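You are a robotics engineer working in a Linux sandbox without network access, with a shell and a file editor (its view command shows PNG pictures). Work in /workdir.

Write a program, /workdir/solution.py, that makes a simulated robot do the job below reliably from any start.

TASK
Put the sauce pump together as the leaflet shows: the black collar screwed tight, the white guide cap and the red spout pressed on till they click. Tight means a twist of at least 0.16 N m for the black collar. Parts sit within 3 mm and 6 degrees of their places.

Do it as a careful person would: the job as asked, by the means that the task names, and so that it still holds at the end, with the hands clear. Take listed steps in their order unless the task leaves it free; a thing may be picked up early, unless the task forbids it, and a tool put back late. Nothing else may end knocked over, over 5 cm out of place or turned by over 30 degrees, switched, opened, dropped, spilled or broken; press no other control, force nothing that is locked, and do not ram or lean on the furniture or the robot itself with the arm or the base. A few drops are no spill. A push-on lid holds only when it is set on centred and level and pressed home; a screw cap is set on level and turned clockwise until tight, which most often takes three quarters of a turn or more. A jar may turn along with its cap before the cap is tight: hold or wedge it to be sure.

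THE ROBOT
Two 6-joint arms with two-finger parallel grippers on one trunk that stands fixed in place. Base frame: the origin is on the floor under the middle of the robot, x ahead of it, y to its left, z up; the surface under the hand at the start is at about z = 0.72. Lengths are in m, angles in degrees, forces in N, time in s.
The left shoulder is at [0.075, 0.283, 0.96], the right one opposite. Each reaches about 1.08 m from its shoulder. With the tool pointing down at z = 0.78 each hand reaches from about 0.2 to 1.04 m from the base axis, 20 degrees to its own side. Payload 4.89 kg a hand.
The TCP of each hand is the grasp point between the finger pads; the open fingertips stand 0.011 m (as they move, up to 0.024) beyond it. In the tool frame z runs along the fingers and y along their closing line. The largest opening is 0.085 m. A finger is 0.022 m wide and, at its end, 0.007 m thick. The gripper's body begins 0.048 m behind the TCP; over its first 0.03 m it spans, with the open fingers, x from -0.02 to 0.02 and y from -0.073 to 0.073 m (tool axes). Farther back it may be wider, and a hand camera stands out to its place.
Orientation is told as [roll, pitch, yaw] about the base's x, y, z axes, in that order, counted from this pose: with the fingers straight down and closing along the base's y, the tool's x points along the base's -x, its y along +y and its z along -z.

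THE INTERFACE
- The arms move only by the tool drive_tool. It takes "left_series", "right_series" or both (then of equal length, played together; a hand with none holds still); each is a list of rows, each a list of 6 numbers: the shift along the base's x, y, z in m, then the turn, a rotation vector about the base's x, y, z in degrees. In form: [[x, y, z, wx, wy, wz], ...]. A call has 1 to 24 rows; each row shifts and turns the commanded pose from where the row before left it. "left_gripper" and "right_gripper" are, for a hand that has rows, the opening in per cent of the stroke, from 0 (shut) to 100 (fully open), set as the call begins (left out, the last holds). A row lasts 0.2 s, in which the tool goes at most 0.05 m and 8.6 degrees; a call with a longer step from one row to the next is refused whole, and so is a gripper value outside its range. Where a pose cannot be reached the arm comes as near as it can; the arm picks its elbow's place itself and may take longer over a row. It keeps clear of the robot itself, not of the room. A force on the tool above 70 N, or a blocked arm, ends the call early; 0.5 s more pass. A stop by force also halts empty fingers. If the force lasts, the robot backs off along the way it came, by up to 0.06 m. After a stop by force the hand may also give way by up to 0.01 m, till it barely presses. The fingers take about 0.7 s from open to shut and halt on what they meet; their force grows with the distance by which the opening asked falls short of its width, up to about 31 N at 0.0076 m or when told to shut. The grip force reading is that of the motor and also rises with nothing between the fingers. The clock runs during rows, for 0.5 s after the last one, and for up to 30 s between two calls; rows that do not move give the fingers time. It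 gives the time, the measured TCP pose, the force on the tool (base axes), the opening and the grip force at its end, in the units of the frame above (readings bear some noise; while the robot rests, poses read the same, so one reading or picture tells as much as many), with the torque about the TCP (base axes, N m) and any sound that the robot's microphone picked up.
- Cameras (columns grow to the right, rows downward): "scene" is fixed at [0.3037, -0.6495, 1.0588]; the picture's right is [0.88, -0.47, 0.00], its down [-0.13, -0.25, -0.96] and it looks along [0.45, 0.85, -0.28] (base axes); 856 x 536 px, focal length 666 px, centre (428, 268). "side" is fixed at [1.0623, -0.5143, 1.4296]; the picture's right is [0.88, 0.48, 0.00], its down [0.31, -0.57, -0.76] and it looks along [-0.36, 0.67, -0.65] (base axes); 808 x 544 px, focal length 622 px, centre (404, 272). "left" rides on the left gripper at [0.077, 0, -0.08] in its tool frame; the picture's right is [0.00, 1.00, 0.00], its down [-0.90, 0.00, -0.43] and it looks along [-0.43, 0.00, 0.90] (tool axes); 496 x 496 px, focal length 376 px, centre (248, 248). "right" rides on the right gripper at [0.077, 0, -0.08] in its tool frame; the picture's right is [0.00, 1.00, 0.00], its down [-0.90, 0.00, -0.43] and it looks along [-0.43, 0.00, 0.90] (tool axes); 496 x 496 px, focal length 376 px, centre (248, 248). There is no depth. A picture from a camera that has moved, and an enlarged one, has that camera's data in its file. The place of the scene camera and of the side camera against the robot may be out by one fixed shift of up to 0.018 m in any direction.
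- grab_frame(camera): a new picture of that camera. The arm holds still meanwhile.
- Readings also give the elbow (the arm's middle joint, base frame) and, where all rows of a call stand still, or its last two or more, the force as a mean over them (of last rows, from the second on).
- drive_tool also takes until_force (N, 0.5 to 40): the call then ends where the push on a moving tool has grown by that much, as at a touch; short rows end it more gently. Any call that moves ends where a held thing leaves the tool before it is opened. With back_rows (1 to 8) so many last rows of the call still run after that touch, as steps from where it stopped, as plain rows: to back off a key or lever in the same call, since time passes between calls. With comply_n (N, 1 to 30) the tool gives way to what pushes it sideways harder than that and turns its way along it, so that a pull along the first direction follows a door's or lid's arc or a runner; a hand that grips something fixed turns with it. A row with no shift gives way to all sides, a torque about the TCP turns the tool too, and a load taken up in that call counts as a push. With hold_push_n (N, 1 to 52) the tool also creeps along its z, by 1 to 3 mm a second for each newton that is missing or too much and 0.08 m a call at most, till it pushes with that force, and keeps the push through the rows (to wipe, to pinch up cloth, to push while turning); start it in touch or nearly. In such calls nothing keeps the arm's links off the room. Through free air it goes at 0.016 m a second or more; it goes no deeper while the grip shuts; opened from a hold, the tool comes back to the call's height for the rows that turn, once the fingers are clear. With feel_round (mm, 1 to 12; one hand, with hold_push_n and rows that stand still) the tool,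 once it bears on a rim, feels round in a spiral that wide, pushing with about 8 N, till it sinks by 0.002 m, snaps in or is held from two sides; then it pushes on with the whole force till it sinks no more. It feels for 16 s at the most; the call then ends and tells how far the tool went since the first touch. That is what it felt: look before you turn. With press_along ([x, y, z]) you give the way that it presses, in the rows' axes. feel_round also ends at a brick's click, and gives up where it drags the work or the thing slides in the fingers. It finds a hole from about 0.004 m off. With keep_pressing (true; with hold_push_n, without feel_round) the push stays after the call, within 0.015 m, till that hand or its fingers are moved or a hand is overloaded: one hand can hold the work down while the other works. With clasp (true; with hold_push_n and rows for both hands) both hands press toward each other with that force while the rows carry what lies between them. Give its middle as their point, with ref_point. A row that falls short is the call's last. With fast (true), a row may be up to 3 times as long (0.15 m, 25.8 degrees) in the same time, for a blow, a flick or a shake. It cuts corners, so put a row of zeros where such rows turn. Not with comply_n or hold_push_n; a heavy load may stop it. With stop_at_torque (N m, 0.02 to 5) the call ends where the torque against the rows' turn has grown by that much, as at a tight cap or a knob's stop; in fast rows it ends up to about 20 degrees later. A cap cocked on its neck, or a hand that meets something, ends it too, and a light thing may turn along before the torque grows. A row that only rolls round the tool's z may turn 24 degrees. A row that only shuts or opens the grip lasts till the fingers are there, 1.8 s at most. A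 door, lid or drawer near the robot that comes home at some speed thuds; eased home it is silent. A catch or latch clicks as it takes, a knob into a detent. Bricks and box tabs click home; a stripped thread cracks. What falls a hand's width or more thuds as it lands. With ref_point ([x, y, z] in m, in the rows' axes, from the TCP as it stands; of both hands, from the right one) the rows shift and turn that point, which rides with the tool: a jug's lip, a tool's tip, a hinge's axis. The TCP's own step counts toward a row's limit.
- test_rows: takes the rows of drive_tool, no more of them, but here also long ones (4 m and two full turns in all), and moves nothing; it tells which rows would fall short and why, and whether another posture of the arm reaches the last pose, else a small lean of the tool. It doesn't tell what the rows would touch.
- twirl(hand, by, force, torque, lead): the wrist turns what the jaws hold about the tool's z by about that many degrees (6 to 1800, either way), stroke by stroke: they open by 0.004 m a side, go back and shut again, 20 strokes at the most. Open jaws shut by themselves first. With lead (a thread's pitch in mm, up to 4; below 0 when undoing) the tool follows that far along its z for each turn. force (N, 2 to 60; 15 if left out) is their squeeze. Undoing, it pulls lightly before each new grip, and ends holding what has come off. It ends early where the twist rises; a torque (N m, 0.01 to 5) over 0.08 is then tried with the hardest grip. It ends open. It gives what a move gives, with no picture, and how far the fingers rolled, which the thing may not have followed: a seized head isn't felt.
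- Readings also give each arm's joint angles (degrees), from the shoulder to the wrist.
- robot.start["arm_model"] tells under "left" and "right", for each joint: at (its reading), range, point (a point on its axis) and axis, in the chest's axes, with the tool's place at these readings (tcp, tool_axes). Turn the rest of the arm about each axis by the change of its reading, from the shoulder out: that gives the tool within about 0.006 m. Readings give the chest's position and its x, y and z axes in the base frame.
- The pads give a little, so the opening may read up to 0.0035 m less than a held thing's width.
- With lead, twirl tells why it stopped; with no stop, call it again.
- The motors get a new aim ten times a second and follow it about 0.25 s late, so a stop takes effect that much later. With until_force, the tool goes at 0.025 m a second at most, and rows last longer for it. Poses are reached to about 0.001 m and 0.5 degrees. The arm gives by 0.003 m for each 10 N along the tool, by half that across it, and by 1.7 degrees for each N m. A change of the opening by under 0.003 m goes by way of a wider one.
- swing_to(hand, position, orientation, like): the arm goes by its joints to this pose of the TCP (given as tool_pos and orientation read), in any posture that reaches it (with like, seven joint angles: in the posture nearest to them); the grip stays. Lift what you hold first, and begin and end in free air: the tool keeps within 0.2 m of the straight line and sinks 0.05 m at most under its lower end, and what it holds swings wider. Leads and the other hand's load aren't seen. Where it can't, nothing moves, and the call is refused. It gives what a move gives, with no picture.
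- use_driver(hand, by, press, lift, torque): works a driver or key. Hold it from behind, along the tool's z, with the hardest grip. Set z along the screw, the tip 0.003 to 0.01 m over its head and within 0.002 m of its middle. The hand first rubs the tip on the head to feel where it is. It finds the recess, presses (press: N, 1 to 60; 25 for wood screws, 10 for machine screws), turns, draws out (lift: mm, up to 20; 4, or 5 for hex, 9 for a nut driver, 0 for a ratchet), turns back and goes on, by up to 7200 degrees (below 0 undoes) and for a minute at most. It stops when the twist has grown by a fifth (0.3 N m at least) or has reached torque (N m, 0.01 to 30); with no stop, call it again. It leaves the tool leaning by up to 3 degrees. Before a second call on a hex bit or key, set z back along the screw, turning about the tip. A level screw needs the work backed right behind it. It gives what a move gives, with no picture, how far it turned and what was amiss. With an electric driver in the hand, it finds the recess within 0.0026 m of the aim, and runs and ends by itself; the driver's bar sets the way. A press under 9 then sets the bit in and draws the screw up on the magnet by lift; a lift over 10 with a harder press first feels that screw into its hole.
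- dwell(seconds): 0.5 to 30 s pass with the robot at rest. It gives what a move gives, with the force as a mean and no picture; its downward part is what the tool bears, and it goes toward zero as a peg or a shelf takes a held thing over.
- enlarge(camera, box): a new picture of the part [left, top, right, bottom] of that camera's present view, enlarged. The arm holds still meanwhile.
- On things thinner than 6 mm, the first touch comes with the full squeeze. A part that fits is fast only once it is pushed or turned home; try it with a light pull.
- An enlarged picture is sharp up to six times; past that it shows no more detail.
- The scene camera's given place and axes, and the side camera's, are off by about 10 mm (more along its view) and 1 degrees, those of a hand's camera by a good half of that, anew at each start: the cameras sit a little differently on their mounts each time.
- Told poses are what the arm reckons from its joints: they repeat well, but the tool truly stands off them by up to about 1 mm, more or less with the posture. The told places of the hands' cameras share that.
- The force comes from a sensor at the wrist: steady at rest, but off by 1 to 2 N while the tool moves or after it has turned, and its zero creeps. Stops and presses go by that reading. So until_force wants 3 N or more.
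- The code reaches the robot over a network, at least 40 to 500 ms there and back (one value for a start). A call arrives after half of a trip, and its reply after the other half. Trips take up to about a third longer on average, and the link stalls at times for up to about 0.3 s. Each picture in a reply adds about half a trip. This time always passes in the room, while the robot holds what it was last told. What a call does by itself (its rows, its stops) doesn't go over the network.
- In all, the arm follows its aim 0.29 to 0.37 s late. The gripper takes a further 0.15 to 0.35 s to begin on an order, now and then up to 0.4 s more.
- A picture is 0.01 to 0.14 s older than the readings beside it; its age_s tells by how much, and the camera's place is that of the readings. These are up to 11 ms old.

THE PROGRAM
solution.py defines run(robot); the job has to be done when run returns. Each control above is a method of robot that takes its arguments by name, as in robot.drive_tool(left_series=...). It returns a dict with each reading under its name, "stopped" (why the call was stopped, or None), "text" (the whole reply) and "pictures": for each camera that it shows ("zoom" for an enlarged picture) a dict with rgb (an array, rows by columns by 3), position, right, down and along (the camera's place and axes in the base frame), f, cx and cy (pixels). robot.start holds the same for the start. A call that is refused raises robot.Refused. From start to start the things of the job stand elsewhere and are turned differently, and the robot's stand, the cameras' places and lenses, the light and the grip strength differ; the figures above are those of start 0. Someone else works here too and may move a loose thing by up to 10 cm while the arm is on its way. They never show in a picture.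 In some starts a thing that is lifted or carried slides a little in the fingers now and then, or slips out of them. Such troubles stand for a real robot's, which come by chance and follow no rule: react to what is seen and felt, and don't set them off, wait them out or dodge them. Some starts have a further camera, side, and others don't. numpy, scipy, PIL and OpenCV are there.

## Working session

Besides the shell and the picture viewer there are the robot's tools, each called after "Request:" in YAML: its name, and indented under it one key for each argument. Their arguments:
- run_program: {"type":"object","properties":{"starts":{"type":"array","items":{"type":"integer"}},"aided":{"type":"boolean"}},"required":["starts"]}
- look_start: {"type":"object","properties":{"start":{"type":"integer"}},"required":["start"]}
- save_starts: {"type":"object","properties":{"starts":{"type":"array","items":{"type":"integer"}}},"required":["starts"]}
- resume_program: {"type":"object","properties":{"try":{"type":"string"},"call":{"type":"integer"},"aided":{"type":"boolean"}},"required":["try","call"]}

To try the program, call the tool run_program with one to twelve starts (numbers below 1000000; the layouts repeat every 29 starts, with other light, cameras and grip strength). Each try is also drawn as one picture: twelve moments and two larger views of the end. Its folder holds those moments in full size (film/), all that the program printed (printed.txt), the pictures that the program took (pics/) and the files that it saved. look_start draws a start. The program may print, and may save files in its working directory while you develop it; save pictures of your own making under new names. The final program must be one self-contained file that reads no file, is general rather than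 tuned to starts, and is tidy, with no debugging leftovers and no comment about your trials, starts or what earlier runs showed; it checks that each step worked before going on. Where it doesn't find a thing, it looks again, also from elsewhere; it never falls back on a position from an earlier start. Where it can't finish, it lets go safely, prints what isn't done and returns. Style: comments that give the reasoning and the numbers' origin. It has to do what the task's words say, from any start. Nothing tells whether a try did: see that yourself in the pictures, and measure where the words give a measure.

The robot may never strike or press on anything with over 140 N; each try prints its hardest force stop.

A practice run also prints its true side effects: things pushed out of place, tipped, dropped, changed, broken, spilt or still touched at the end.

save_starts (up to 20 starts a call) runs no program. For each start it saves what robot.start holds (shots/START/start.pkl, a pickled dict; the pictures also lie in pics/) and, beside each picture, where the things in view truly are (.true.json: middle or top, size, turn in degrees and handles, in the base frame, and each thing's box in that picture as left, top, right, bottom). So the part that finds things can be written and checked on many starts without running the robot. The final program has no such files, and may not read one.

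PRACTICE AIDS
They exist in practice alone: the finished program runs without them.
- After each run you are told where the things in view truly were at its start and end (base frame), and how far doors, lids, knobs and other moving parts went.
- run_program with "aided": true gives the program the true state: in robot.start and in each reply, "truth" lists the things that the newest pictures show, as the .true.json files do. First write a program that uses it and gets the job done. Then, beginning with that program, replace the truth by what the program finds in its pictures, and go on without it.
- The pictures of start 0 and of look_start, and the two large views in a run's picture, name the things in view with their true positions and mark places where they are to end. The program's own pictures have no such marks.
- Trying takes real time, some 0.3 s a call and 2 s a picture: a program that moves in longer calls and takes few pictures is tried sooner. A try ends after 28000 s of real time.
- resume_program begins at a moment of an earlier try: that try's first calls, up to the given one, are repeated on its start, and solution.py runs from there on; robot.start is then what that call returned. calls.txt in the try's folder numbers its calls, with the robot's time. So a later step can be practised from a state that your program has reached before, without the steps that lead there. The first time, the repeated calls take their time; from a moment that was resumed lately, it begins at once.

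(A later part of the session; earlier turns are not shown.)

```bash
cd /workdir && cat src/f_plan.py src/g_scene.py
```

```text
# ---------------------------------------------------------------- planning

TRUNK = (Shape([Box((-0.3, -0.3, 0), (0.17, 0.3, 1.05))]), np.eye(4))
OVER_PARTS = TABLE + 0.15       # the tallest loose part, the barrel on a board, reaches 0.134
ROOM = 0.015                    # how far the arm keeps from things in passing
HOVER = 0.06                    # how far back from a part the hand stands to look at it
TURNS = np.arange(0, 360, 15)


def clearance(balls, things):
    """The least gap between each set of balls (... by n by 4) and the table or the things, (shape, pose) each."""
    centres, radii = balls[..., :3], balls[..., 3]
    gaps = centres[..., 2] - TABLE - radii
    for shape, pose in things:
        near = np.linalg.norm(centres - apply(pose, shape.middle), axis=-1) - radii < shape.extent + 0.03
        if near.any():
            gaps[near] = np.minimum(gaps[near], shape.distance(apply(inverse(pose), centres[near])) - radii[near])
    return gaps.min(-1)


def gap(shape, pose, other, other_pose):
    """The gap between two things, taken from the corners of each to the other."""
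    relative = inverse(pose) @ other_pose
    return min(shape.distance(apply(relative, other.corners)).min(),
               other.distance(apply(inverse(relative), shape.corners)).min())


def load_balls(name, held):
    """A held part as balls in the tool frame."""
    shape = SHAPES[name]
    step = max(0.006, shape.extent / 8)
    points = shape.middle + lattice(step, *np.ptp(shape.corners, axis=0) / 2)
    points = np.vstack([points[shape.distance(points) < step / 2], shape.corners])
    return np.c_[apply(held, points), np.zeros(len(points))]


def route(arm, goal, things, opening):
    """Poses from where the arm is to the goal: up, across by its joints, and down, clear of the things."""
    kinematics = arm.kinematics
    hand = hand_balls(max(opening, arm.opening), min(opening, arm.opening))
    if arm.load:
        hand = np.vstack([hand, load_balls(arm.load, arm.held)])

    def lowest(poses):
        balls = placed(poses, hand)
        return (balls[..., 2] - balls[..., 3]).min(-1)

    def gaps_along(stations):
        """The clearance every 12 mm of the way; none at all if the arm cannot go it."""
        poses = np.array(stations[:1] + [pose for a, b in zip(stations, stations[1:]) for pose in straight(a, b, 0.012)])
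        joints = kinematics.solve(poses)
        if kinematics.margin(joints[1:]).min() < 0 or np.abs(np.diff(joints, axis=0)).max() > 30:
            return np.array([0, -np.inf])
        return clearance(arm.balls(poses, np.nan_to_num(joints), hand), things)

    def raised(pose, level):
        """The end of the roomiest way up to this level: it slants near tall things and at the end of the reach."""
        rise, best = max(0.001, level - lowest(pose)), (np.inf, None)
        for slant, angle in [(0, 0)] + [(slant, angle) for slant in (0.2, 0.5, 1) for angle in range(0, 360, 45)]:
            if best[0] > slant / 5:
                end = shifted(pose, rise * (UP + slant * heading(angle)))
                gaps = gaps_along([pose, end])
                cost = slant / 5 + np.sum((np.maximum(ROOM - gaps[1:], 0) / ROOM) ** 2)
                if gaps.min() > min(gaps[0] - 0.0015, 0.003) and gaps[-1] > ROOM and cost < best[0]:
                    best = cost, end
        return best[1]

    gaps = gaps_along([arm.pose, goal])
    if np.linalg.norm(difference(arm.pose, goal)[:3]) < 0.15 and gaps.min() > min(gaps[0] - 0.002, gaps[-1] - 0.002, ROOM):
        return straight(arm.pose, goal)
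    for level in OVER_PARTS + np.arange(0, 0.3, 0.03):
        a, b = raised(arm.pose, level), raised(goal, level)
        if a is not None and b is not None:
            fine = kinematics.forward(np.linspace(*kinematics.solve([a, b]), 200))
            rows = np.array([difference(p, q) for p, q in zip(fine, fine[1:])])
            used = np.cumsum(np.maximum(np.linalg.norm(rows[:, :3], axis=1) / 0.04, np.linalg.norm(rows[:, 3:], axis=1) / 7.2))
            across = [a] + list(fine[1:-1][np.diff(np.floor(used)) > 0]) + [b]
            if lowest(fine).min() > OVER_PARTS - 0.01 and gaps_along(across).min() > ROOM:
                stations = [arm.pose] + across + [goal]
                return [pose for p, q in zip(stations, stations[1:]) for pose in straight(p, q)]
    raise NoWay(f"the {arm.hand} arm has no free way")


def holds(name, lying):
    """The ways to hold a part, best first: a cost, whether it serves for fitting, and the part's pose in the tool."""
    step, found = STEPS[name], []
    for height in step.grips:
        for lean in (0, -15, 15, -30, 30, -45, 45, -60, 60, -90, 90):
            for depth in (0.014, 0.01, 0.0075, 0.0055, 0.004) + (0.0025,) * (abs(lean) >= 30):
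                # A leaning hand reaches a low part only with the lower corner of its pads.
                aside = np.sign(lean) * (min(0, depth - 0.011) * (abs(lean) < 90) if lying else 1.5 * max(0, 0.0075 - depth))
                contact = frame(turn([0, 1, 0], lean) @ TOOL_DOWN, (aside, 0, fingertip(step.width) - depth))
                found.append((abs(lean) / 15 + 150 * (0.014 - depth), height == step.grips[0] and abs(lean) <= step.lean,
                              contact @ frame(origin=-UP * height)))
    return sorted(found, key=lambda hold: hold[0])


def spun(pose, degrees):
    """The pose turned about its own z by each of these angles."""
    return np.array([pose @ frame(turn(UP, angle)) for angle in degrees])


def rate(arm, tools, shifts, hand, things, reserve=1.0):
    """The cost of each tool pose, infinite if it cannot be had, and its joints.

    shifts (n by k by 3) lead from the poses to others on the way there, which have to be free too.
    The reserve is for what may yet turn out differently."""
    poses = np.repeat(tools[:, None], shifts.shape[1] + 1, 1)
    poses[:, 1:, :3, 3] += shifts
    joints = arm.kinematics.solve(poses).reshape(len(tools), -1, 6)
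    margin = arm.kinematics.margin(joints.reshape(-1, 6)).reshape(len(tools), -1).min(1)
    costs, able = np.full(len(tools), np.inf), margin > 3 * reserve
    if able.any():
        balls = arm.balls(poses[able].reshape(-1, 4, 4), joints[able].reshape(-1, 6), hand)
        gaps = clearance(balls, things).reshape(able.sum(), -1)
        # The fingertips may end just over the surface; on the way there, 6 mm all round is ample.
        crowding = 600 * np.maximum(0.006 - gaps[:, 1:].min(1), 0)
        costs[able] = np.where(gaps.min(1) > 0.0012 * reserve, crowding + np.maximum(20 - margin[able], 0) / 10, np.inf)
    return costs, np.nan_to_num(joints[:, 0])


def rate_picks(arm, name, tools, pose, spare, things):
    """Rates tool poses for gripping a part, coming along the fingers with them this much wider than it."""
    width = STEPS[name].width
    hand = hand_balls(width + spare, width)
    shifts = -tools[:, None, :3, 2] * np.array([0.004, 0.015, 0.035, HOVER, 0])[:, None]
    shifts[:, -1] = UP * 0.02
    costs, joints = rate(arm, tools, shifts, hand, things)
    # The pads must meet nothing on the part that is wider than the place where they grip it.
    pad = np.c_[lattice(0.0022, 0.011, 0, 0.018) + (0, width / 2 + 0.002, fingertip(width) - 0.018), np.zeros(187)]
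    if np.isfinite(costs).any():
        costs[clearance(placed(tools, np.vstack([hand, pad, pad * (1, -1, 1, 1)])), [(SHAPES[name], pose)]) < 0.0008] = np.inf
    return costs, joints


def rate_places(arm, name, tools, rise, things, reserve=1.0):
    """Rates tool poses for letting go of a part, coming straight down from this far above."""
    width = STEPS[name].width
    shifts = np.tile(np.outer([0.004, 0.02, rise / 2, rise], UP), (len(tools), 1, 1))
    return rate(arm, tools, shifts, hand_balls(width + 0.01, width), things, reserve)


def effort(a, b):
    """The cost of going from one set of joints to another."""
    return np.abs(a - b).max(-1) / 240


# ---------------------------------------------------------------- finding things

CELL = 0.004
CELLS = np.stack(np.meshgrid(np.arange(0.2, 1.3, CELL), np.arange(-0.55, 0.8, CELL), indexing="ij"), -1)


def coloured(name, *colours):
    return [(colour, solid) for colour, solid in zip(colours, SHAPES[name].solids) if colour]


# Which colour shows where on each thing, in the order of the search: large and gaudy things come
# first, and what has been found is left out of the pictures in which the rest is sought.
COLOURS = {
    "leaflet": coloured("leaflet", "print") + coloured("leaflet", "grey"),
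    "parts board": coloured("parts board", "green"),
    "lid board": coloured("lid board", "green"),
    "pot": [("grey", Box((-0.058, -0.058, 0.1), (0.058, 0.058, 0.105))),
            ("dark", Box((0.07, -0.07, 0.004), (0.146, 0.07, 0.008)))],
    "lid": coloured("lid", "grey"),
    "spout": coloured("spout", "red", None, "red"),
    "cup": coloured("cup", "red"),
    "ring": coloured("ring", "yellow"),
    "piston": coloured("piston", "blue", "grey") + coloured("piston", "blue"),
    "barrel": coloured("barrel", "pale"),
    "collar": coloured("collar", "dark"),
    "cap": coloured("cap", "pale"),
    "spring": coloured("spring", "grey"),
    "ball": coloured("ball", "grey"),
}


def paint(chart, points, value):
    """Fills the outline of these points, as seen from above, on a chart of the table."""
    cells = np.round((points[:, :2] - CELLS[0, 0]) / CELL).astype(np.int32)
    cv2.fillConvexPoly(chart, cv2.convexHull(np.ascontiguousarray(cells[:, ::-1])), value)


def height_map(things):
    """A chart of how high the things reach over the table."""
    tops = np.zeros(CELLS.shape[:2], np.float32)
    solids = [apply(pose, solid.corners()) for shape, pose in things for solid in shape.solids]
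    for corners in sorted(solids, key=lambda corners: corners[:, 2].max()):
        paint(tops, corners, float(corners[:, 2].max() - TABLE))
    return tops


def colour_maps(views):
    """For the views of one camera: how much each pixel has of each colour, from 0 to 255."""
    def ramp(x, none, full):
        return np.clip((x - none) / (full - none), 0, 1)

    logs = np.log(np.array([cv2.GaussianBlur(view.rgb, (0, 0), 0.8) for view in views], np.float32) + 8)
    logs[..., ::2] -= logs[..., 1:2]
    # The green of the boards takes out the camera's cast and gain. The limits lie midway between
    # the log ratios of red and of blue to green that the things have under neutral light.
    board_green = np.array([-0.35, 0, -0.16], np.float32)
    greens = logs[(logs[..., 0] < -0.2) & (logs[..., 2] < 0)]
    logs -= np.median(greens, 0) - board_green if len(greens) > 1000 else [0, np.median(logs[..., 1]), 0]
    maps = []
    for red, light, blue in np.moveaxis(logs, -1, 1):
        grey = ramp(np.hypot(red - 0.01, blue + 0.02), 0.2, 0.1)
        lines = cv2.blur(ramp(np.abs(cv2.Laplacian(light, -1)), 0.03, 0.1), (25, 25))
        shares = dict(print=ramp(lines, 0.02, 0.1) * cv2.blur(grey, (7, 7)), grey=grey, dark=grey * ramp(light, -0.15, -0.45), pale=grey * ramp(light, -0.45, -0.15),
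                      red=ramp(red, 0.35, 0.55), yellow=ramp(-blue, 0.45, 0.6) * ramp(red, 0.5, 0.4),
                      blue=ramp(blue - red, 0.35, 0.5), green=ramp(np.hypot(red + 0.35, blue + 0.16), 0.22, 0.12),
                      wood=ramp(np.hypot(red - 0.16, blue + 0.3), 0.17, 0.1))
        maps.append({colour: (255 * share).astype(np.uint8) for colour, share in shares.items()})
    return maps


def postures(name):
    """The ways in which a thing can rest on a level, each with the turns that make it look different."""
    if name not in STEPS:
        return [(frame(turn(UP, angle)), np.arange(0, 180, 5)) for angle in (0, 180)]
    lying = [(resting(name, np.mean(LYING[name])), np.arange(0, 360, 10))] if name in LYING else []
    return [(np.eye(4), np.arange(0, STEPS[name].period or 1, 10))] + lying


def freedom_of(name):
    """How far off a first estimate of a loose part may be. It may lean on a board's edge."""
    tilt = 0 if name == "ball" else 9
    return [0.01, 0.01, 0.004, tilt, tilt, 5 if STEPS[name].period else 0]


def template(name, pose):
    """Points in a thing, which should show its colours, and beside it, which should not: (colour, weight, points)."""
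    shape, random, found = SHAPES[name], np.random.default_rng(0), []
    for colour, solid in COLOURS[name]:
        corners = solid.corners()
        cloud = random.uniform(corners.min(0), corners.max(0), (20000, 3))
        inside = apply(pose, cloud[solid.distance(cloud) < 0.001][:3000])
        beside = inside + random.uniform(-1, 1, inside.shape) * [1, 1, 0] * (0.012 + shape.extent / 10)
        beside = beside[~shape.hides(apply(inverse(pose), beside - UP), apply(inverse(pose), pose[:3, 3] + 99 * UP), 0.003)]
        found += [(colour, sign / len(COLOURS[name]), points) for sign, points in ((1, inside), (-1.5 if name == "ball" else -1, beside))]
    return found


class Search:
    """Finds things in views from above: their colours suggest places, their edges decide between them."""

    LAYER = 0.006

    def __init__(self, cameras):
        self.views = [view for views in cameras for view in views]
        self.colours = [maps for views in cameras if views for maps in colour_maps(views)]
        self.free = [np.full(view.rgb.shape[:2], 255, np.uint8) for view in self.views]
        self.known, self.charts = [], {}
        for view, free in zip(self.views, self.free):
            for shape, pose in view.blockers:
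                self.cover(view, free, shape, pose, 14)
        # The table is the outline of the largest stretch of wood and boards.
        top = ndimage.binary_opening(self.chart("wood", 0) + self.chart("green", 0) > 45, iterations=2)
        labels = ndimage.label(ndimage.binary_dilation(top, iterations=4))[0] * top
        self.table = np.zeros(top.shape, np.uint8)
        if top.any():
            paint(self.table, CELLS[labels == np.argmax(np.bincount(labels[top]))], 1)

    @staticmethod
    def cover(view, free, shape, pose, border):
        for solid in shape.solids:
            hull = cv2.convexHull(np.clip(view.project(apply(pose, solid.corners())), -1e4, 1e4).astype(np.int32))
            cv2.fillConvexPoly(free, hull, 0)
            cv2.polylines(free, [hull], True, 0, border)

    def know(self, things):
        """Leaves these things out of the search from now on; only on the boards can others stand."""
        for shape, pose in things[len(self.known):]:
            if shape not in (SHAPES["parts board"], SHAPES["lid board"]):
                self.charts = {}
                for view, free in zip(self.views, self.free):
                    self.cover(view, free, shape, pose, 4)
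        self.known = things

    def share(self, colour, sample):
        """The share of the views that see a colour at some places; sample(view, image) looks those up."""
        seen, free = (sum(sample(view, image).astype(np.float32) for view, image in zip(self.views, images))
                      for images in ([maps[colour] & free for maps, free in zip(self.colours, self.free)], self.free))
        return seen / (free + 80)       # a place that hardly any view sees counts for little

    def chart(self, colour, layer):
        """That share in per cent, for each cell at this height over the table."""
        def from_above(view, image):
            lens = np.array([[view.f, 0, view.centre[0] - 0.5], [0, view.f, view.centre[1] - 0.5], [0, 0, 1]])
            return cv2.warpPerspective(image, lens @ inverse(view.pose)[:3] @ plane, CELLS.shape[1::-1],
                                       flags=cv2.INTER_NEAREST | cv2.WARP_INVERSE_MAP)

        if (colour, layer) not in self.charts:
            plane = np.array([[0, CELL, CELLS[0, 0, 0]], [CELL, 0, CELLS[0, 0, 1]],
                              [0, 0, TABLE + layer * self.LAYER], [0, 0, 1]])
            self.charts[colour, layer] = (100 * self.share(colour, from_above)).astype(np.int16)
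        return self.charts[colour, layer]

    def wall(self, leaflet):
        """The wall that the table stands against, behind the leaflet: a shape and its pose."""
        points = CELLS[self.table > 0]
        along = cv2.minAreaRect(points.astype(np.float32))[2]
        back = turn(UP, along + 90 * round((bearing(leaflet[:3, 1]) - along) / 90))
        way = max((points @ back[:2, 0]).max(), (apply(leaflet, SHAPES["leaflet"].corners) @ back[:, 0]).max())
        return Shape([Box((way, -2, 0), (way + 1, 2, 3))]), frame(back)

    def votes(self, patches, pose):
        """For each cell, how well the colours suit a template that is shifted there from this pose."""
        score = np.zeros(CELLS.shape[:2], np.float32)
        for colour, weight, points in patches:
            total, points = np.zeros(score.shape, np.int16), points[:int(70 * abs(weight))]
            for i, j, layer in np.round(apply(pose, points) / [CELL, CELL, self.LAYER]).astype(int):
                chart = self.chart(colour, layer)[max(i, 0):i if i < 0 else None, max(j, 0):j if j < 0 else None]
                total[max(-i, 0):max(-i, 0) + chart.shape[0], max(-j, 0):max(-j, 0) + chart.shape[1]] += chart
            score += total * np.float32(weight / len(points) / 100)
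        return score

    def suggest(self, name, posture, turns, count):
        """The poses in this posture that the colours speak for most, and how much."""
        shape, patches, scores, poses = SHAPES[name], template(name, posture), [], []
        tops = height_map([(thing, pose) for thing, pose in self.known if thing.middle[2] < 0.02])
        for angle in turns:
            turned = frame(turn(UP, angle), UP * 0.004 * (name in STEPS))      # on the table or on a board
            score = self.votes(patches, turned) * self.table * (name in STEPS or tops == 0)
            for _ in range(count if len(turns) == 1 else 2):
                i, j = np.unravel_index(np.argmax(score), score.shape)
                scores.append(float(score[i, j]))
                level = (min(tops[i, j], 0.012) - 0.004) * (name in STEPS)
                poses.append(shifted(turned @ posture, np.r_[CELLS[i, j], TABLE + level]))
                cv2.circle(score, (int(j), int(i)), int(shape.extent / CELL), 0, -1)
        marks = shape.middle + np.array([UP, [name not in STEPS or STEPS[name].period == 360, 0, 0]]) * shape.extent / 2
        places = np.array([apply(pose, marks).ravel() for pose in poses])
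        return [(scores[k], poses[k]) for k in best_apart(scores, places, shape.extent, count)]

    def suits(self, name, pose):
        """From 0 to 1: how well the colours suit a thing at this pose."""
        return sum(weight * self.share(colour, lambda view, image: look_up(image, view.project(points))).mean()
                   for colour, weight, points in template(name, pose))

    def find(self, name, earlier, doubts):
        """The pose that a thing most likely has, or None. Each doubt is a place where a close look failed."""
        shape, fits = SHAPES[name], []
        freedom = freedom_of(name) if name in STEPS else [0.02, 0.02, 0, 0, 0, 5]

        def fit(pose):
            worth = [view.sees(apply(pose, shape.corners), self.known).mean() * view.scale(pose[:3, 3]) for view in self.views]
            views = [self.views[k] for k in np.argsort(worth)[-6:] if worth[k]]
            for found, share in fit_widely(shape, pose, views, freedom, 0.006 + shape.extent / 10, self.known, 2):
                colour = self.suits(name, found)
                doubt = sum(np.linalg.norm(apply(found, shape.middle) - place) < 0.02 for place in doubts)
                if share > 0.28 and colour > 0.12:
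                    fits.append((share + colour - 0.2 * doubt, found))

        if earlier is not None:
            fit(earlier)
            # No wrong fit of a part scores over 0.9, and none of a large thing over 1.2.
            if fits and max(score for score, _ in fits) > (1.0 if name in STEPS else 1.25):
                return max(fits, key=lambda found: found[0])[1]
        count = 10 if name == "ball" else 4 if name in STEPS else 2     # any grey speck may be the ball
        hints = [hint for posture, turns in postures(name) for hint in self.suggest(name, posture, turns, count)]
        for score, pose in hints:
            if name == "ball" or score > max(score for score, _ in hints) - 0.2 - 0.1 * len(doubts):
                fit(pose)
        if fits and name not in STEPS:      # a large thing may lie farther from its hint than one fit reaches
            fit(max(fits, key=lambda found: found[0])[1])
        return max(fits, key=lambda found: found[0])[1] if fits else None
```

```bash
cd /workdir && sed -n 1,340p src/h_job.py
```

```text
# ---------------------------------------------------------------- the job

LOOK = 0.055        # a part is halted this far over its mate, so that the camera sees both
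STAGING = 3.0       # the cost of setting a part down on the way, to grip it anew
# A right fit has half or more of its edges borne out, a wrong one a third at most. The spring shows only
# where a coil touches its outline, the black collar has little contrast, and the pot's rim is much like the lid's.
SURE = {name: 0.4 for name in SHAPES} | {"spring": 0.25, "collar": 0.33, "lid": 0.55}
CLEAR = 0.6         # a fit that is poorer than this may be only half right
# Where a part that has caught is tried next, in mm along and across the camera's view, which tells depth least well.
PECKS = [(-1, 0), (1, 0), (0, 0.8), (0, -0.8), (-2.2, 0), (2.2, 0), (0, 2), (0, -2)]
PARK = {"left": (0.42, 0.42, 1.1), "right": (0.42, -0.42, 1.1)}
# Places, leans and rolls from which the hand cameras see the whole table, each spot from several sides.
OUTLOOKS = {
    "left": [((0.52, 0.36, 1.12), -10, 35), ((0.66, 0.16, 1.1), 0, 15), ((0.8, 0.42, 1.1), -5, 0),
             ((0.94, 0.46, 1.08), 35, -150), ((0.92, 0.16, 1.08), 35, 150)],
    "right": [((0.4, 0.0, 1.12), -15, -40), ((0.5, -0.22, 1.1), -10, -25), ((0.78, -0.18, 1.1), 0, -15),
              ((0.7, -0.08, 1.1), 15, 150)],
}
# Until the things are found, anything up to the leaflet's height may stand anywhere.
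UNKNOWN = (Shape([Box((0.3, -1, 0), (2, 1, TABLE + 0.27))]), np.eye(4))


class Plan(NamedTuple):
    cost: float
    arm: Arm
    tool: np.ndarray
    opening: float
    direct: bool        # whether the part can be fitted from this grip


def level_freedom(name, pose):
    """How far off the pose of a thing may be whose height and tilt are known; the arm itself errs by 1 mm."""
    upward = np.abs(pose[2, :3])
    return np.r_[0.003 - 0.002 * upward, 2 * upward * (1, 1, name not in STEPS or STEPS[name].period > 0)]


def back_off(tool, way):
    return tool @ frame(origin=(0, 0, -way))


class Job:
    def __init__(self, robot):
        self.robot = robot
        self.arms = [Arm(robot, "left"), Arm(robot, "right")]
        self.poses = {}         # where each thing is, but for the one in a hand
        self.doubts = {name: [] for name in SHAPES}     # places at which a close look did not show it
        self.mishaps = {name: [] for name in STEPS}     # tool poses at which it could not be gripped
        self.lookouts = {}      # for each part offered to the pump: the arm, and a pose to look at it from
        self.fast = set()       # parts that have clicked or been screwed, and must not be pulled at
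        self.fitted = []
        self.origins = {}       # where each part was last picked up from the table
        self.table = None
        self.fixtures = [TRUNK, UNKNOWN]
        self.surveys = 0
        self.dragged = False

    # -------- moving about

    def things(self, *without):
        return [(SHAPES[name], pose) for name, pose in self.poses.items() if name not in without]

    def other(self, arm):
        return self.arms[arm is self.arms[0]]

    def obstacles(self, arm, *without):
        """What an arm has to keep clear of while the other one is parked."""
        other = self.other(arm)
        return self.things(*without) + self.fixtures + [(other.body(other.facing(PARK[other.hand])), np.eye(4))]

    def go(self, arm, goal, opening=None):
        other = self.other(arm)
        things = self.things() + self.fixtures + [(other.body(other.pose), np.eye(4))]
        arm.follow(route(arm, goal, things, arm.opening if opening is None else opening), opening=opening)
        if np.linalg.norm(difference(arm.pose, goal)[:3]) > 0.005:
            raise Trouble(f"the {arm.hand} hand fell short of its goal")

    @staticmethod
    def is_parked(arm):
        return np.linalg.norm(arm.pose[:3, 3] - PARK[arm.hand]) < 0.01

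    def park(self, arm):
        if not self.is_parked(arm):
            self.go(arm, arm.facing(PARK[arm.hand]))

    def travel(self, arm, goal, opening=None):
        self.park(self.other(arm))
        self.go(arm, goal, opening)

    # -------- finding and measuring

    def calibrate(self):
        for arm in self.arms:
            arm.calibrate()
            for outlook in OUTLOOKS[arm.hand]:      # the pads may need another background to show well
                if arm.mount_share < 0.8:
                    self.travel(arm, arm.facing(*outlook), 0.085)
                    arm.calibrate()

    def survey(self):
        """Looks over the table, each time from somewhat other places, and finds all things anew."""
        aside = 0.04 * heading(137 * self.surveys) * (self.surveys > 0)
        self.surveys += 1
        cameras = []
        for arm in sorted(self.arms, key=self.is_parked):
            cameras.append([])
            for position, lean, roll in OUTLOOKS[arm.hand]:
                try:
                    self.travel(arm, arm.facing(position + aside, lean, roll), None if arm.load else 0.085)
                    cameras[-1].append(arm.look())
                except NoWay:
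                    continue
        search, earlier, self.poses = Search(cameras), self.poses, {}
        self.table = search.table
        # A part that was lost comes last, so that nothing else is taken for it.
        for name in sorted(COLOURS, key=lambda name: name not in earlier and name in self.origins):
            if name not in {*self.fitted, *self.fast, *(arm.load for arm in self.arms)}:
                pose = search.find(name, earlier.get(name), self.doubts[name])
                if pose is None and name not in STEPS:
                    pose = earlier.get(name)
                if pose is not None:
                    self.poses[name] = pose
                if pose is not None and name == "pot":
                    self.move_pump(pose)
                search.know(self.things())
        if "leaflet" in self.poses:
            self.fixtures = [TRUNK, search.wall(self.poses["leaflet"])]

    def move_pump(self, pot):
        """Sets the pot's pose, level on the table. What is fitted goes along with it."""
        self.poses["pot"] = frame(turn(UP, bearing(pot[:3, 0])), np.r_[pot[:2, 3], TABLE])
        for name in {*self.fitted, *self.fast}:
            self.poses[name] = self.place(name, STEPS[name].home)

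    def fit(self, name, pose, views, freedom, span):
        """The pose near this one that the views bear out best, and how well."""
        shape = SHAPES[name]
        others = self.things(name) + [(SHAPES[arm.load], arm.pose @ arm.held) for arm in self.arms if arm.load not in (None, name)]
        fits = fit_widely(shape, pose, views, freedom, span, others)
        # Of fits that are about as good, the one that is nearer to what was expected is the likelier.
        ways = np.linalg.norm([apply(found, shape.middle) - apply(pose, shape.middle) for found, _ in fits], axis=1)
        return fits[np.argmax([share for _, share in fits] - np.minimum(0.3 * (ways / span) ** 2, 0.1))]

    def measure(self, name, pose, views, freedom, span):
        found, share = self.fit(name, pose, views, freedom, span)
        if share < SURE[name]:
            raise Unseen(f"the {name} is not where it was expected")
        return found

    def look_at(self, arm, name, pose, freedom, span):
        """The pose of a thing as an enlarged picture shows it."""
        return self.measure(name, pose, [arm.look(apply(pose, SHAPES[name].corners), span + 0.006)], freedom, span)

    def close_looks(self, name, views):
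        """Arms and tool poses for a close look at a part, best first: unhindered, and unlike the views so far."""
        middle, way = apply(self.poses[name], SHAPES[name].middle), 0.17 + SHAPES[name].extent
        marks, looks = apply(self.poses[name], SHAPES[name].corners[::5]) + 0.002 * UP, []
        for arm in self.arms:
            # The part is to show near the middle of the picture, a little over the fingers.
            tools = np.array([arm.facing(middle, lean, roll) @ frame(origin=-apply(MOUNT, (0, -0.1 * way, way)))
                              for lean in range(-15, 61, 15) for roll in range(0, 360, 30)])
            costs, joints = rate(arm, tools, np.tile(-0.02 * UP, (len(tools), 1, 1)), hand_balls(0.085), self.obstacles(arm))
            costs += effort(arm.joints, joints) + 0.3 * (arm.hand == "right") + 2 * (bool(views) and self.is_parked(arm))
            for cost, tool in zip(costs[np.isfinite(costs)], tools[np.isfinite(costs)]):
                eye = apply(tool, MOUNT[:3, 3])
                hidden = np.any([shape.hides(apply(inverse(at), marks), apply(inverse(at), eye)) for shape, at in self.things(name)], 0)
                apart = min([angle_between(eye - middle, view.eye - middle) for view in views] + [30])
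                looks.append((cost + 5 * hidden.mean() + abs(angle_between(eye - middle, UP) - 28) / 20 - apart / 8, arm, tool))
        return [look[1:] for look in sorted(looks, key=lambda look: look[0])]

    def inspect(self, name):
        """Measures a loose part from close by and from two sides, which tells its height and its tilt."""
        pose, views = self.poses[name], []
        for _ in range(2):
            for arm, tool in self.close_looks(name, views)[:5]:
                try:
                    self.travel(arm, tool, 0.085)
                    views.append(arm.look(apply(pose, SHAPES[name].corners), 0.016))
                    break
                except NoWay:
                    continue
        try:
            pose = self.measure(name, pose, views, freedom_of(name), 0.01)
        except Unseen:
            self.doubts[name].append(apply(pose, SHAPES[name].middle))
            raise
        flat = self.flat(name, pose)
        self.poses[name] = pose if flat is None else self.fit(name, flat, views, level_freedom(name, flat), 0.003)[0]

    def flat(self, name, pose):
        """A part that nearly stands or lies flat on the table or a board does so exactly: that pose, or None."""
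        shape = SHAPES[name]
        tilt = min((0, *LYING.get(name, ())), key=lambda tilt: abs(tilt - angle_between(pose[:3, 2], UP)))
        middle, height = apply(pose, shape.middle), apply(resting(name, tilt), shape.middle)[2]
        axes = turn(UP, bearing(pose[:3, 2 * bool(tilt)])) @ turn([0, 1, 0], tilt)
        levels = level_under(apply(pose, shape.corners), self.things())
        level = levels[np.argmin(np.abs(levels + height - middle[2]))]
        leaning = np.degrees(PLATE / np.ptp(shape.corners[:, 2 * bool(tilt)]))      # as it would on a board's edge
        limit = min(0.6 * leaning, 6) if np.ptp(levels) else 7
        if angle_between(pose[:3, 2], axes[:, 2]) < limit and abs(middle[2] - level - height) < 0.006:
            return frame(axes, np.r_[middle[:2], level + height] - axes @ shape.middle)
        return None

    def measure_load(self, arm):
        """Measures the held part; tells whether it has slid or swung in the fingers."""
        name, before = arm.load, arm.pose @ arm.held
        freedom = np.array([0.003, 0.003, 0.003, *[4 * (name != "ball")] * 2, 3 * bool(STEPS[name].period)])
        pose, share = before, SURE[name]
        for times, span in ((1, 0.007), (3, 0.018)):
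            if share < CLEAR:
                views = [arm.look(apply(before, SHAPES[name].corners), span + 0.006)]
                pose, share = max((pose, share), self.fit(name, before, views, times * freedom, span), key=lambda fit: fit[1])
        if pose is before:
            raise Unseen(f"the {name} does not show in the fingers")
        arm.held = inverse(arm.pose) @ pose
        return np.linalg.norm(pose[:3, 3] - before[:3, 3]) > 0.003 or angle_between(pose[:3, 2], before[:3, 2]) > 3

    def measure_pump(self, arm):
        """Measures the pump in the very posture for fitting the held part, so that the arm's own error
        drops out. Returns how far the rod's tip leans aside, if the part goes over it."""
        step = STEPS[arm.load]
        pose, mouth = self.poses[step.mate], self.place(arm.load, step.entry)[:3, 3]
        around = np.vstack([apply(pose, SHAPES[step.mate].corners), mouth])
        views = [arm.look(np.clip(around, mouth - 0.08, mouth + 0.08), 0.012)]
        found = self.measure(step.mate, pose, views, level_freedom(step.mate, pose), 0.005)
        self.move_pump(found @ inverse(pose) @ self.poses["pot"])
        if step.entry != ROD_TIP:
            return np.zeros(3)
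        piston = self.poses["piston"]       # its short head lets the rod lean
        found = self.measure("piston", piston, views, [0.0005, 0.0005, 0, 3, 3, 0], 0.004)
        return apply(found, UP * 0.08) - apply(piston, UP * 0.08)

    # -------- choosing grips and places

    def place(self, name, height=None):
        """The pose of a part at this height over its place; by default where the hand lets go of it."""
        step = STEPS[name]
        return self.poses["pot"] @ frame(origin=(step.across, 0, step.home + step.drop if height is None else height))

    def spots(self, name, pose, tilt=0):
        """Poses to set a part down in: on level places with room around them, well within the left arm's reach."""
        tops = height_map(self.things(name))
        radius = np.ptp(SHAPES[name].corners[:, 2 if tilt else 1]) / 2
        size = int(2 * (radius + 0.012) / CELL) + 1
        level = ndimage.maximum_filter(tops, size) == ndimage.minimum_filter(tops, size)
        room = ndimage.distance_transform_edt(tops < 0.009) * CELL - radius
        fit = level & (room > 0.025) & (ndimage.distance_transform_edt(self.table) * CELL > radius + 0.07)
        places = np.c_[CELLS[fit], TABLE + tops[fit]]
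        reach = np.linalg.norm((places - self.arms[0].kinematics.base)[:, :2], axis=1)
        away = np.linalg.norm((places - pose[:3, 3])[:, :2], axis=1)
        way = away + np.linalg.norm(places - self.poses["pot"][:3, 3], axis=1)
        scores = np.minimum(room[fit], 0.1) - np.maximum(np.abs(reach - 0.62) - 0.15, 0) - 0.03 * way
        scores -= 0.05 * (away < 0.1) * bool(tilt)      # where it lay, it could not be stood up
        return [shifted(resting(name, tilt), places[k]) for k in best_apart(scores, places, 0.08, 6)]

    def plan(self, name, staging=STAGING, without=()):
        """The cheapest way to pick a part up so that it can be fitted, or else be set down, upright if that can be."""
        step, pose = STEPS[name], self.poses[name]
        spins = TURNS + (0 if step.period else bearing(pose[2, :3]))        # the first has the fingers close level
        alike = (TURNS[:, None] - TURNS) % (step.period or 15) == 0
        spots, lying, best = self.spots(name, pose), pose[2, 2] < 0.7, None
        aims = {"fit": 0, "stand": staging, **({"lay": staging + 8} if lying and name in LYING else {})}
        choices = [(cost + extra, aim, held, arm) for cost, fits, held in holds(name, lying) for aim, extra in aims.items()
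                   if fits or aim != "fit" for arm in self.arms]
        things = {arm: self.obstacles(arm, name, *without) for arm in self.arms}
        for cost, aim, held, arm in sorted(choices, key=lambda choice: choice[0]):
            if best and cost >= best.cost - 0.5:
                break
            tools = spun(pose, spins) @ inverse(held)
            narrow, joints = rate_picks(arm, name, tools, pose, 0.008, things[arm])
            if not np.isfinite(narrow).any():
                continue
            wide = rate_picks(arm, name, tools, pose, 0.016, things[arm])[0]
            total = cost + np.minimum(wide, narrow + 1.5) + effort(arm.joints, joints)
            for mishap in self.mishaps[name]:       # a difference of 1 between the matrices is a turn of 41 degrees
                total += 4 * (np.linalg.norm(tools - mishap, axis=(1, 2)) < 1)
            for target in {"fit": [self.place(name)], "stand": spots, "lay": []}[aim]:
                rise = step.entry - step.home - step.drop + LOOK if aim == "fit" else HOVER
                places, ends = rate_places(arm, name, spun(target, spins) @ inverse(held), rise, things[arm])
                onward = np.where(alike | (aim != "fit"), places + effort(joints[:, None], ends), np.inf).min(1)
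                if np.isfinite(total + onward).any():
                    break
            total += 0 if aim == "lay" else onward
            k = np.argmin(total)
            if total[k] < (best.cost if best else np.inf):
                best = Plan(total[k], arm, tools[k], step.width + (0.016 if wide[k] < narrow[k] + 1.5 else 0.008), aim == "fit")
        return best

    def choose_place(self, arm, targets, period, rise):
        """Of these poses for the held part, turned about the vertical by any multiple of the period, the handiest."""
        things = self.obstacles(arm)
        for target in targets:
            poses = np.array([frame(turn(UP, angle) @ target[:3, :3], target[:3, 3]) for angle in range(0, 360, period)])
            costs, joints = rate_places(arm, arm.load, poses @ inverse(arm.held), rise, things, reserve=0.2)
            if rise == HOVER:       # on the table, the part itself needs room too
                costs[clearance(placed(poses, load_balls(arm.load, np.eye(4))) + (0, 0, 0.007, 0), things) < 0] = np.inf
            # A lying part is stood up most easily if its top points to the left shoulder.
            costs -= 4 * poses[:, :3, 2] @ unit((self.arms[0].kinematics.base - target[:3, 3]) * (1, 1, 0))
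            if np.isfinite(costs).any():
                return poses[np.argmin(costs + effort(arm.joints, joints))]
        raise NoWay(f"the {arm.hand} hand cannot put the {arm.load} down")

    # -------- handling

    def make_room(self, name):
        """Sets aside a loose part that keeps the hands from this one."""
        def distance(other):
            return np.linalg.norm(self.poses[other][:3, 3] - self.poses[name][:3, 3])

        for other in sorted(set(STEPS) & set(self.poses) - {name, *self.fitted}, key=distance):
            if distance(other) < 0.2 and self.plan(name, without=[other]):
                self.inspect(other)
                plan = self.plan(other, staging=0)
                if plan:
                    self.pick(other, plan)
                    return self.set_down(plan.arm)
        self.doubts[name].append(apply(self.poses[name], SHAPES[name].middle))
        raise Trouble(f"no hand can get at the {name}")

    def pick(self, name, plan):
        arm, width = plan.arm, STEPS[name].width
        held = inverse(plan.tool) @ self.poses[name]
        self.travel(arm, back_off(plan.tool, HOVER), plan.opening)
        # A last look from here takes out the arm's own error, and tells if the part has been moved meanwhile.
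        before = self.poses[name]
        try:
            self.poses[name] = self.look_at(arm, name, before, level_freedom(name, before), 0.005)
        except Unseen:
            if arm.preview(arm.pose).sees(apply(before, SHAPES[name].corners), self.things(name)).mean() > 0.7:
                self.mishaps[name].append(plan.tool)
                raise
        tool = self.poses[name] @ inverse(held)
        self.mishaps[name].append(tool)     # unless it goes well
        arm.move(back_off(tool, 0.045))
        if arm.touch(tool):
            arm.move(back_off(arm.pose, HOVER))
            raise Trouble(f"the fingers met something on their way to the {name}")
        arm.open_to(width - 0.008)      # 7.6 mm short of the width gives the full squeeze
        if abs(arm.opening - width) > 0.004:
```

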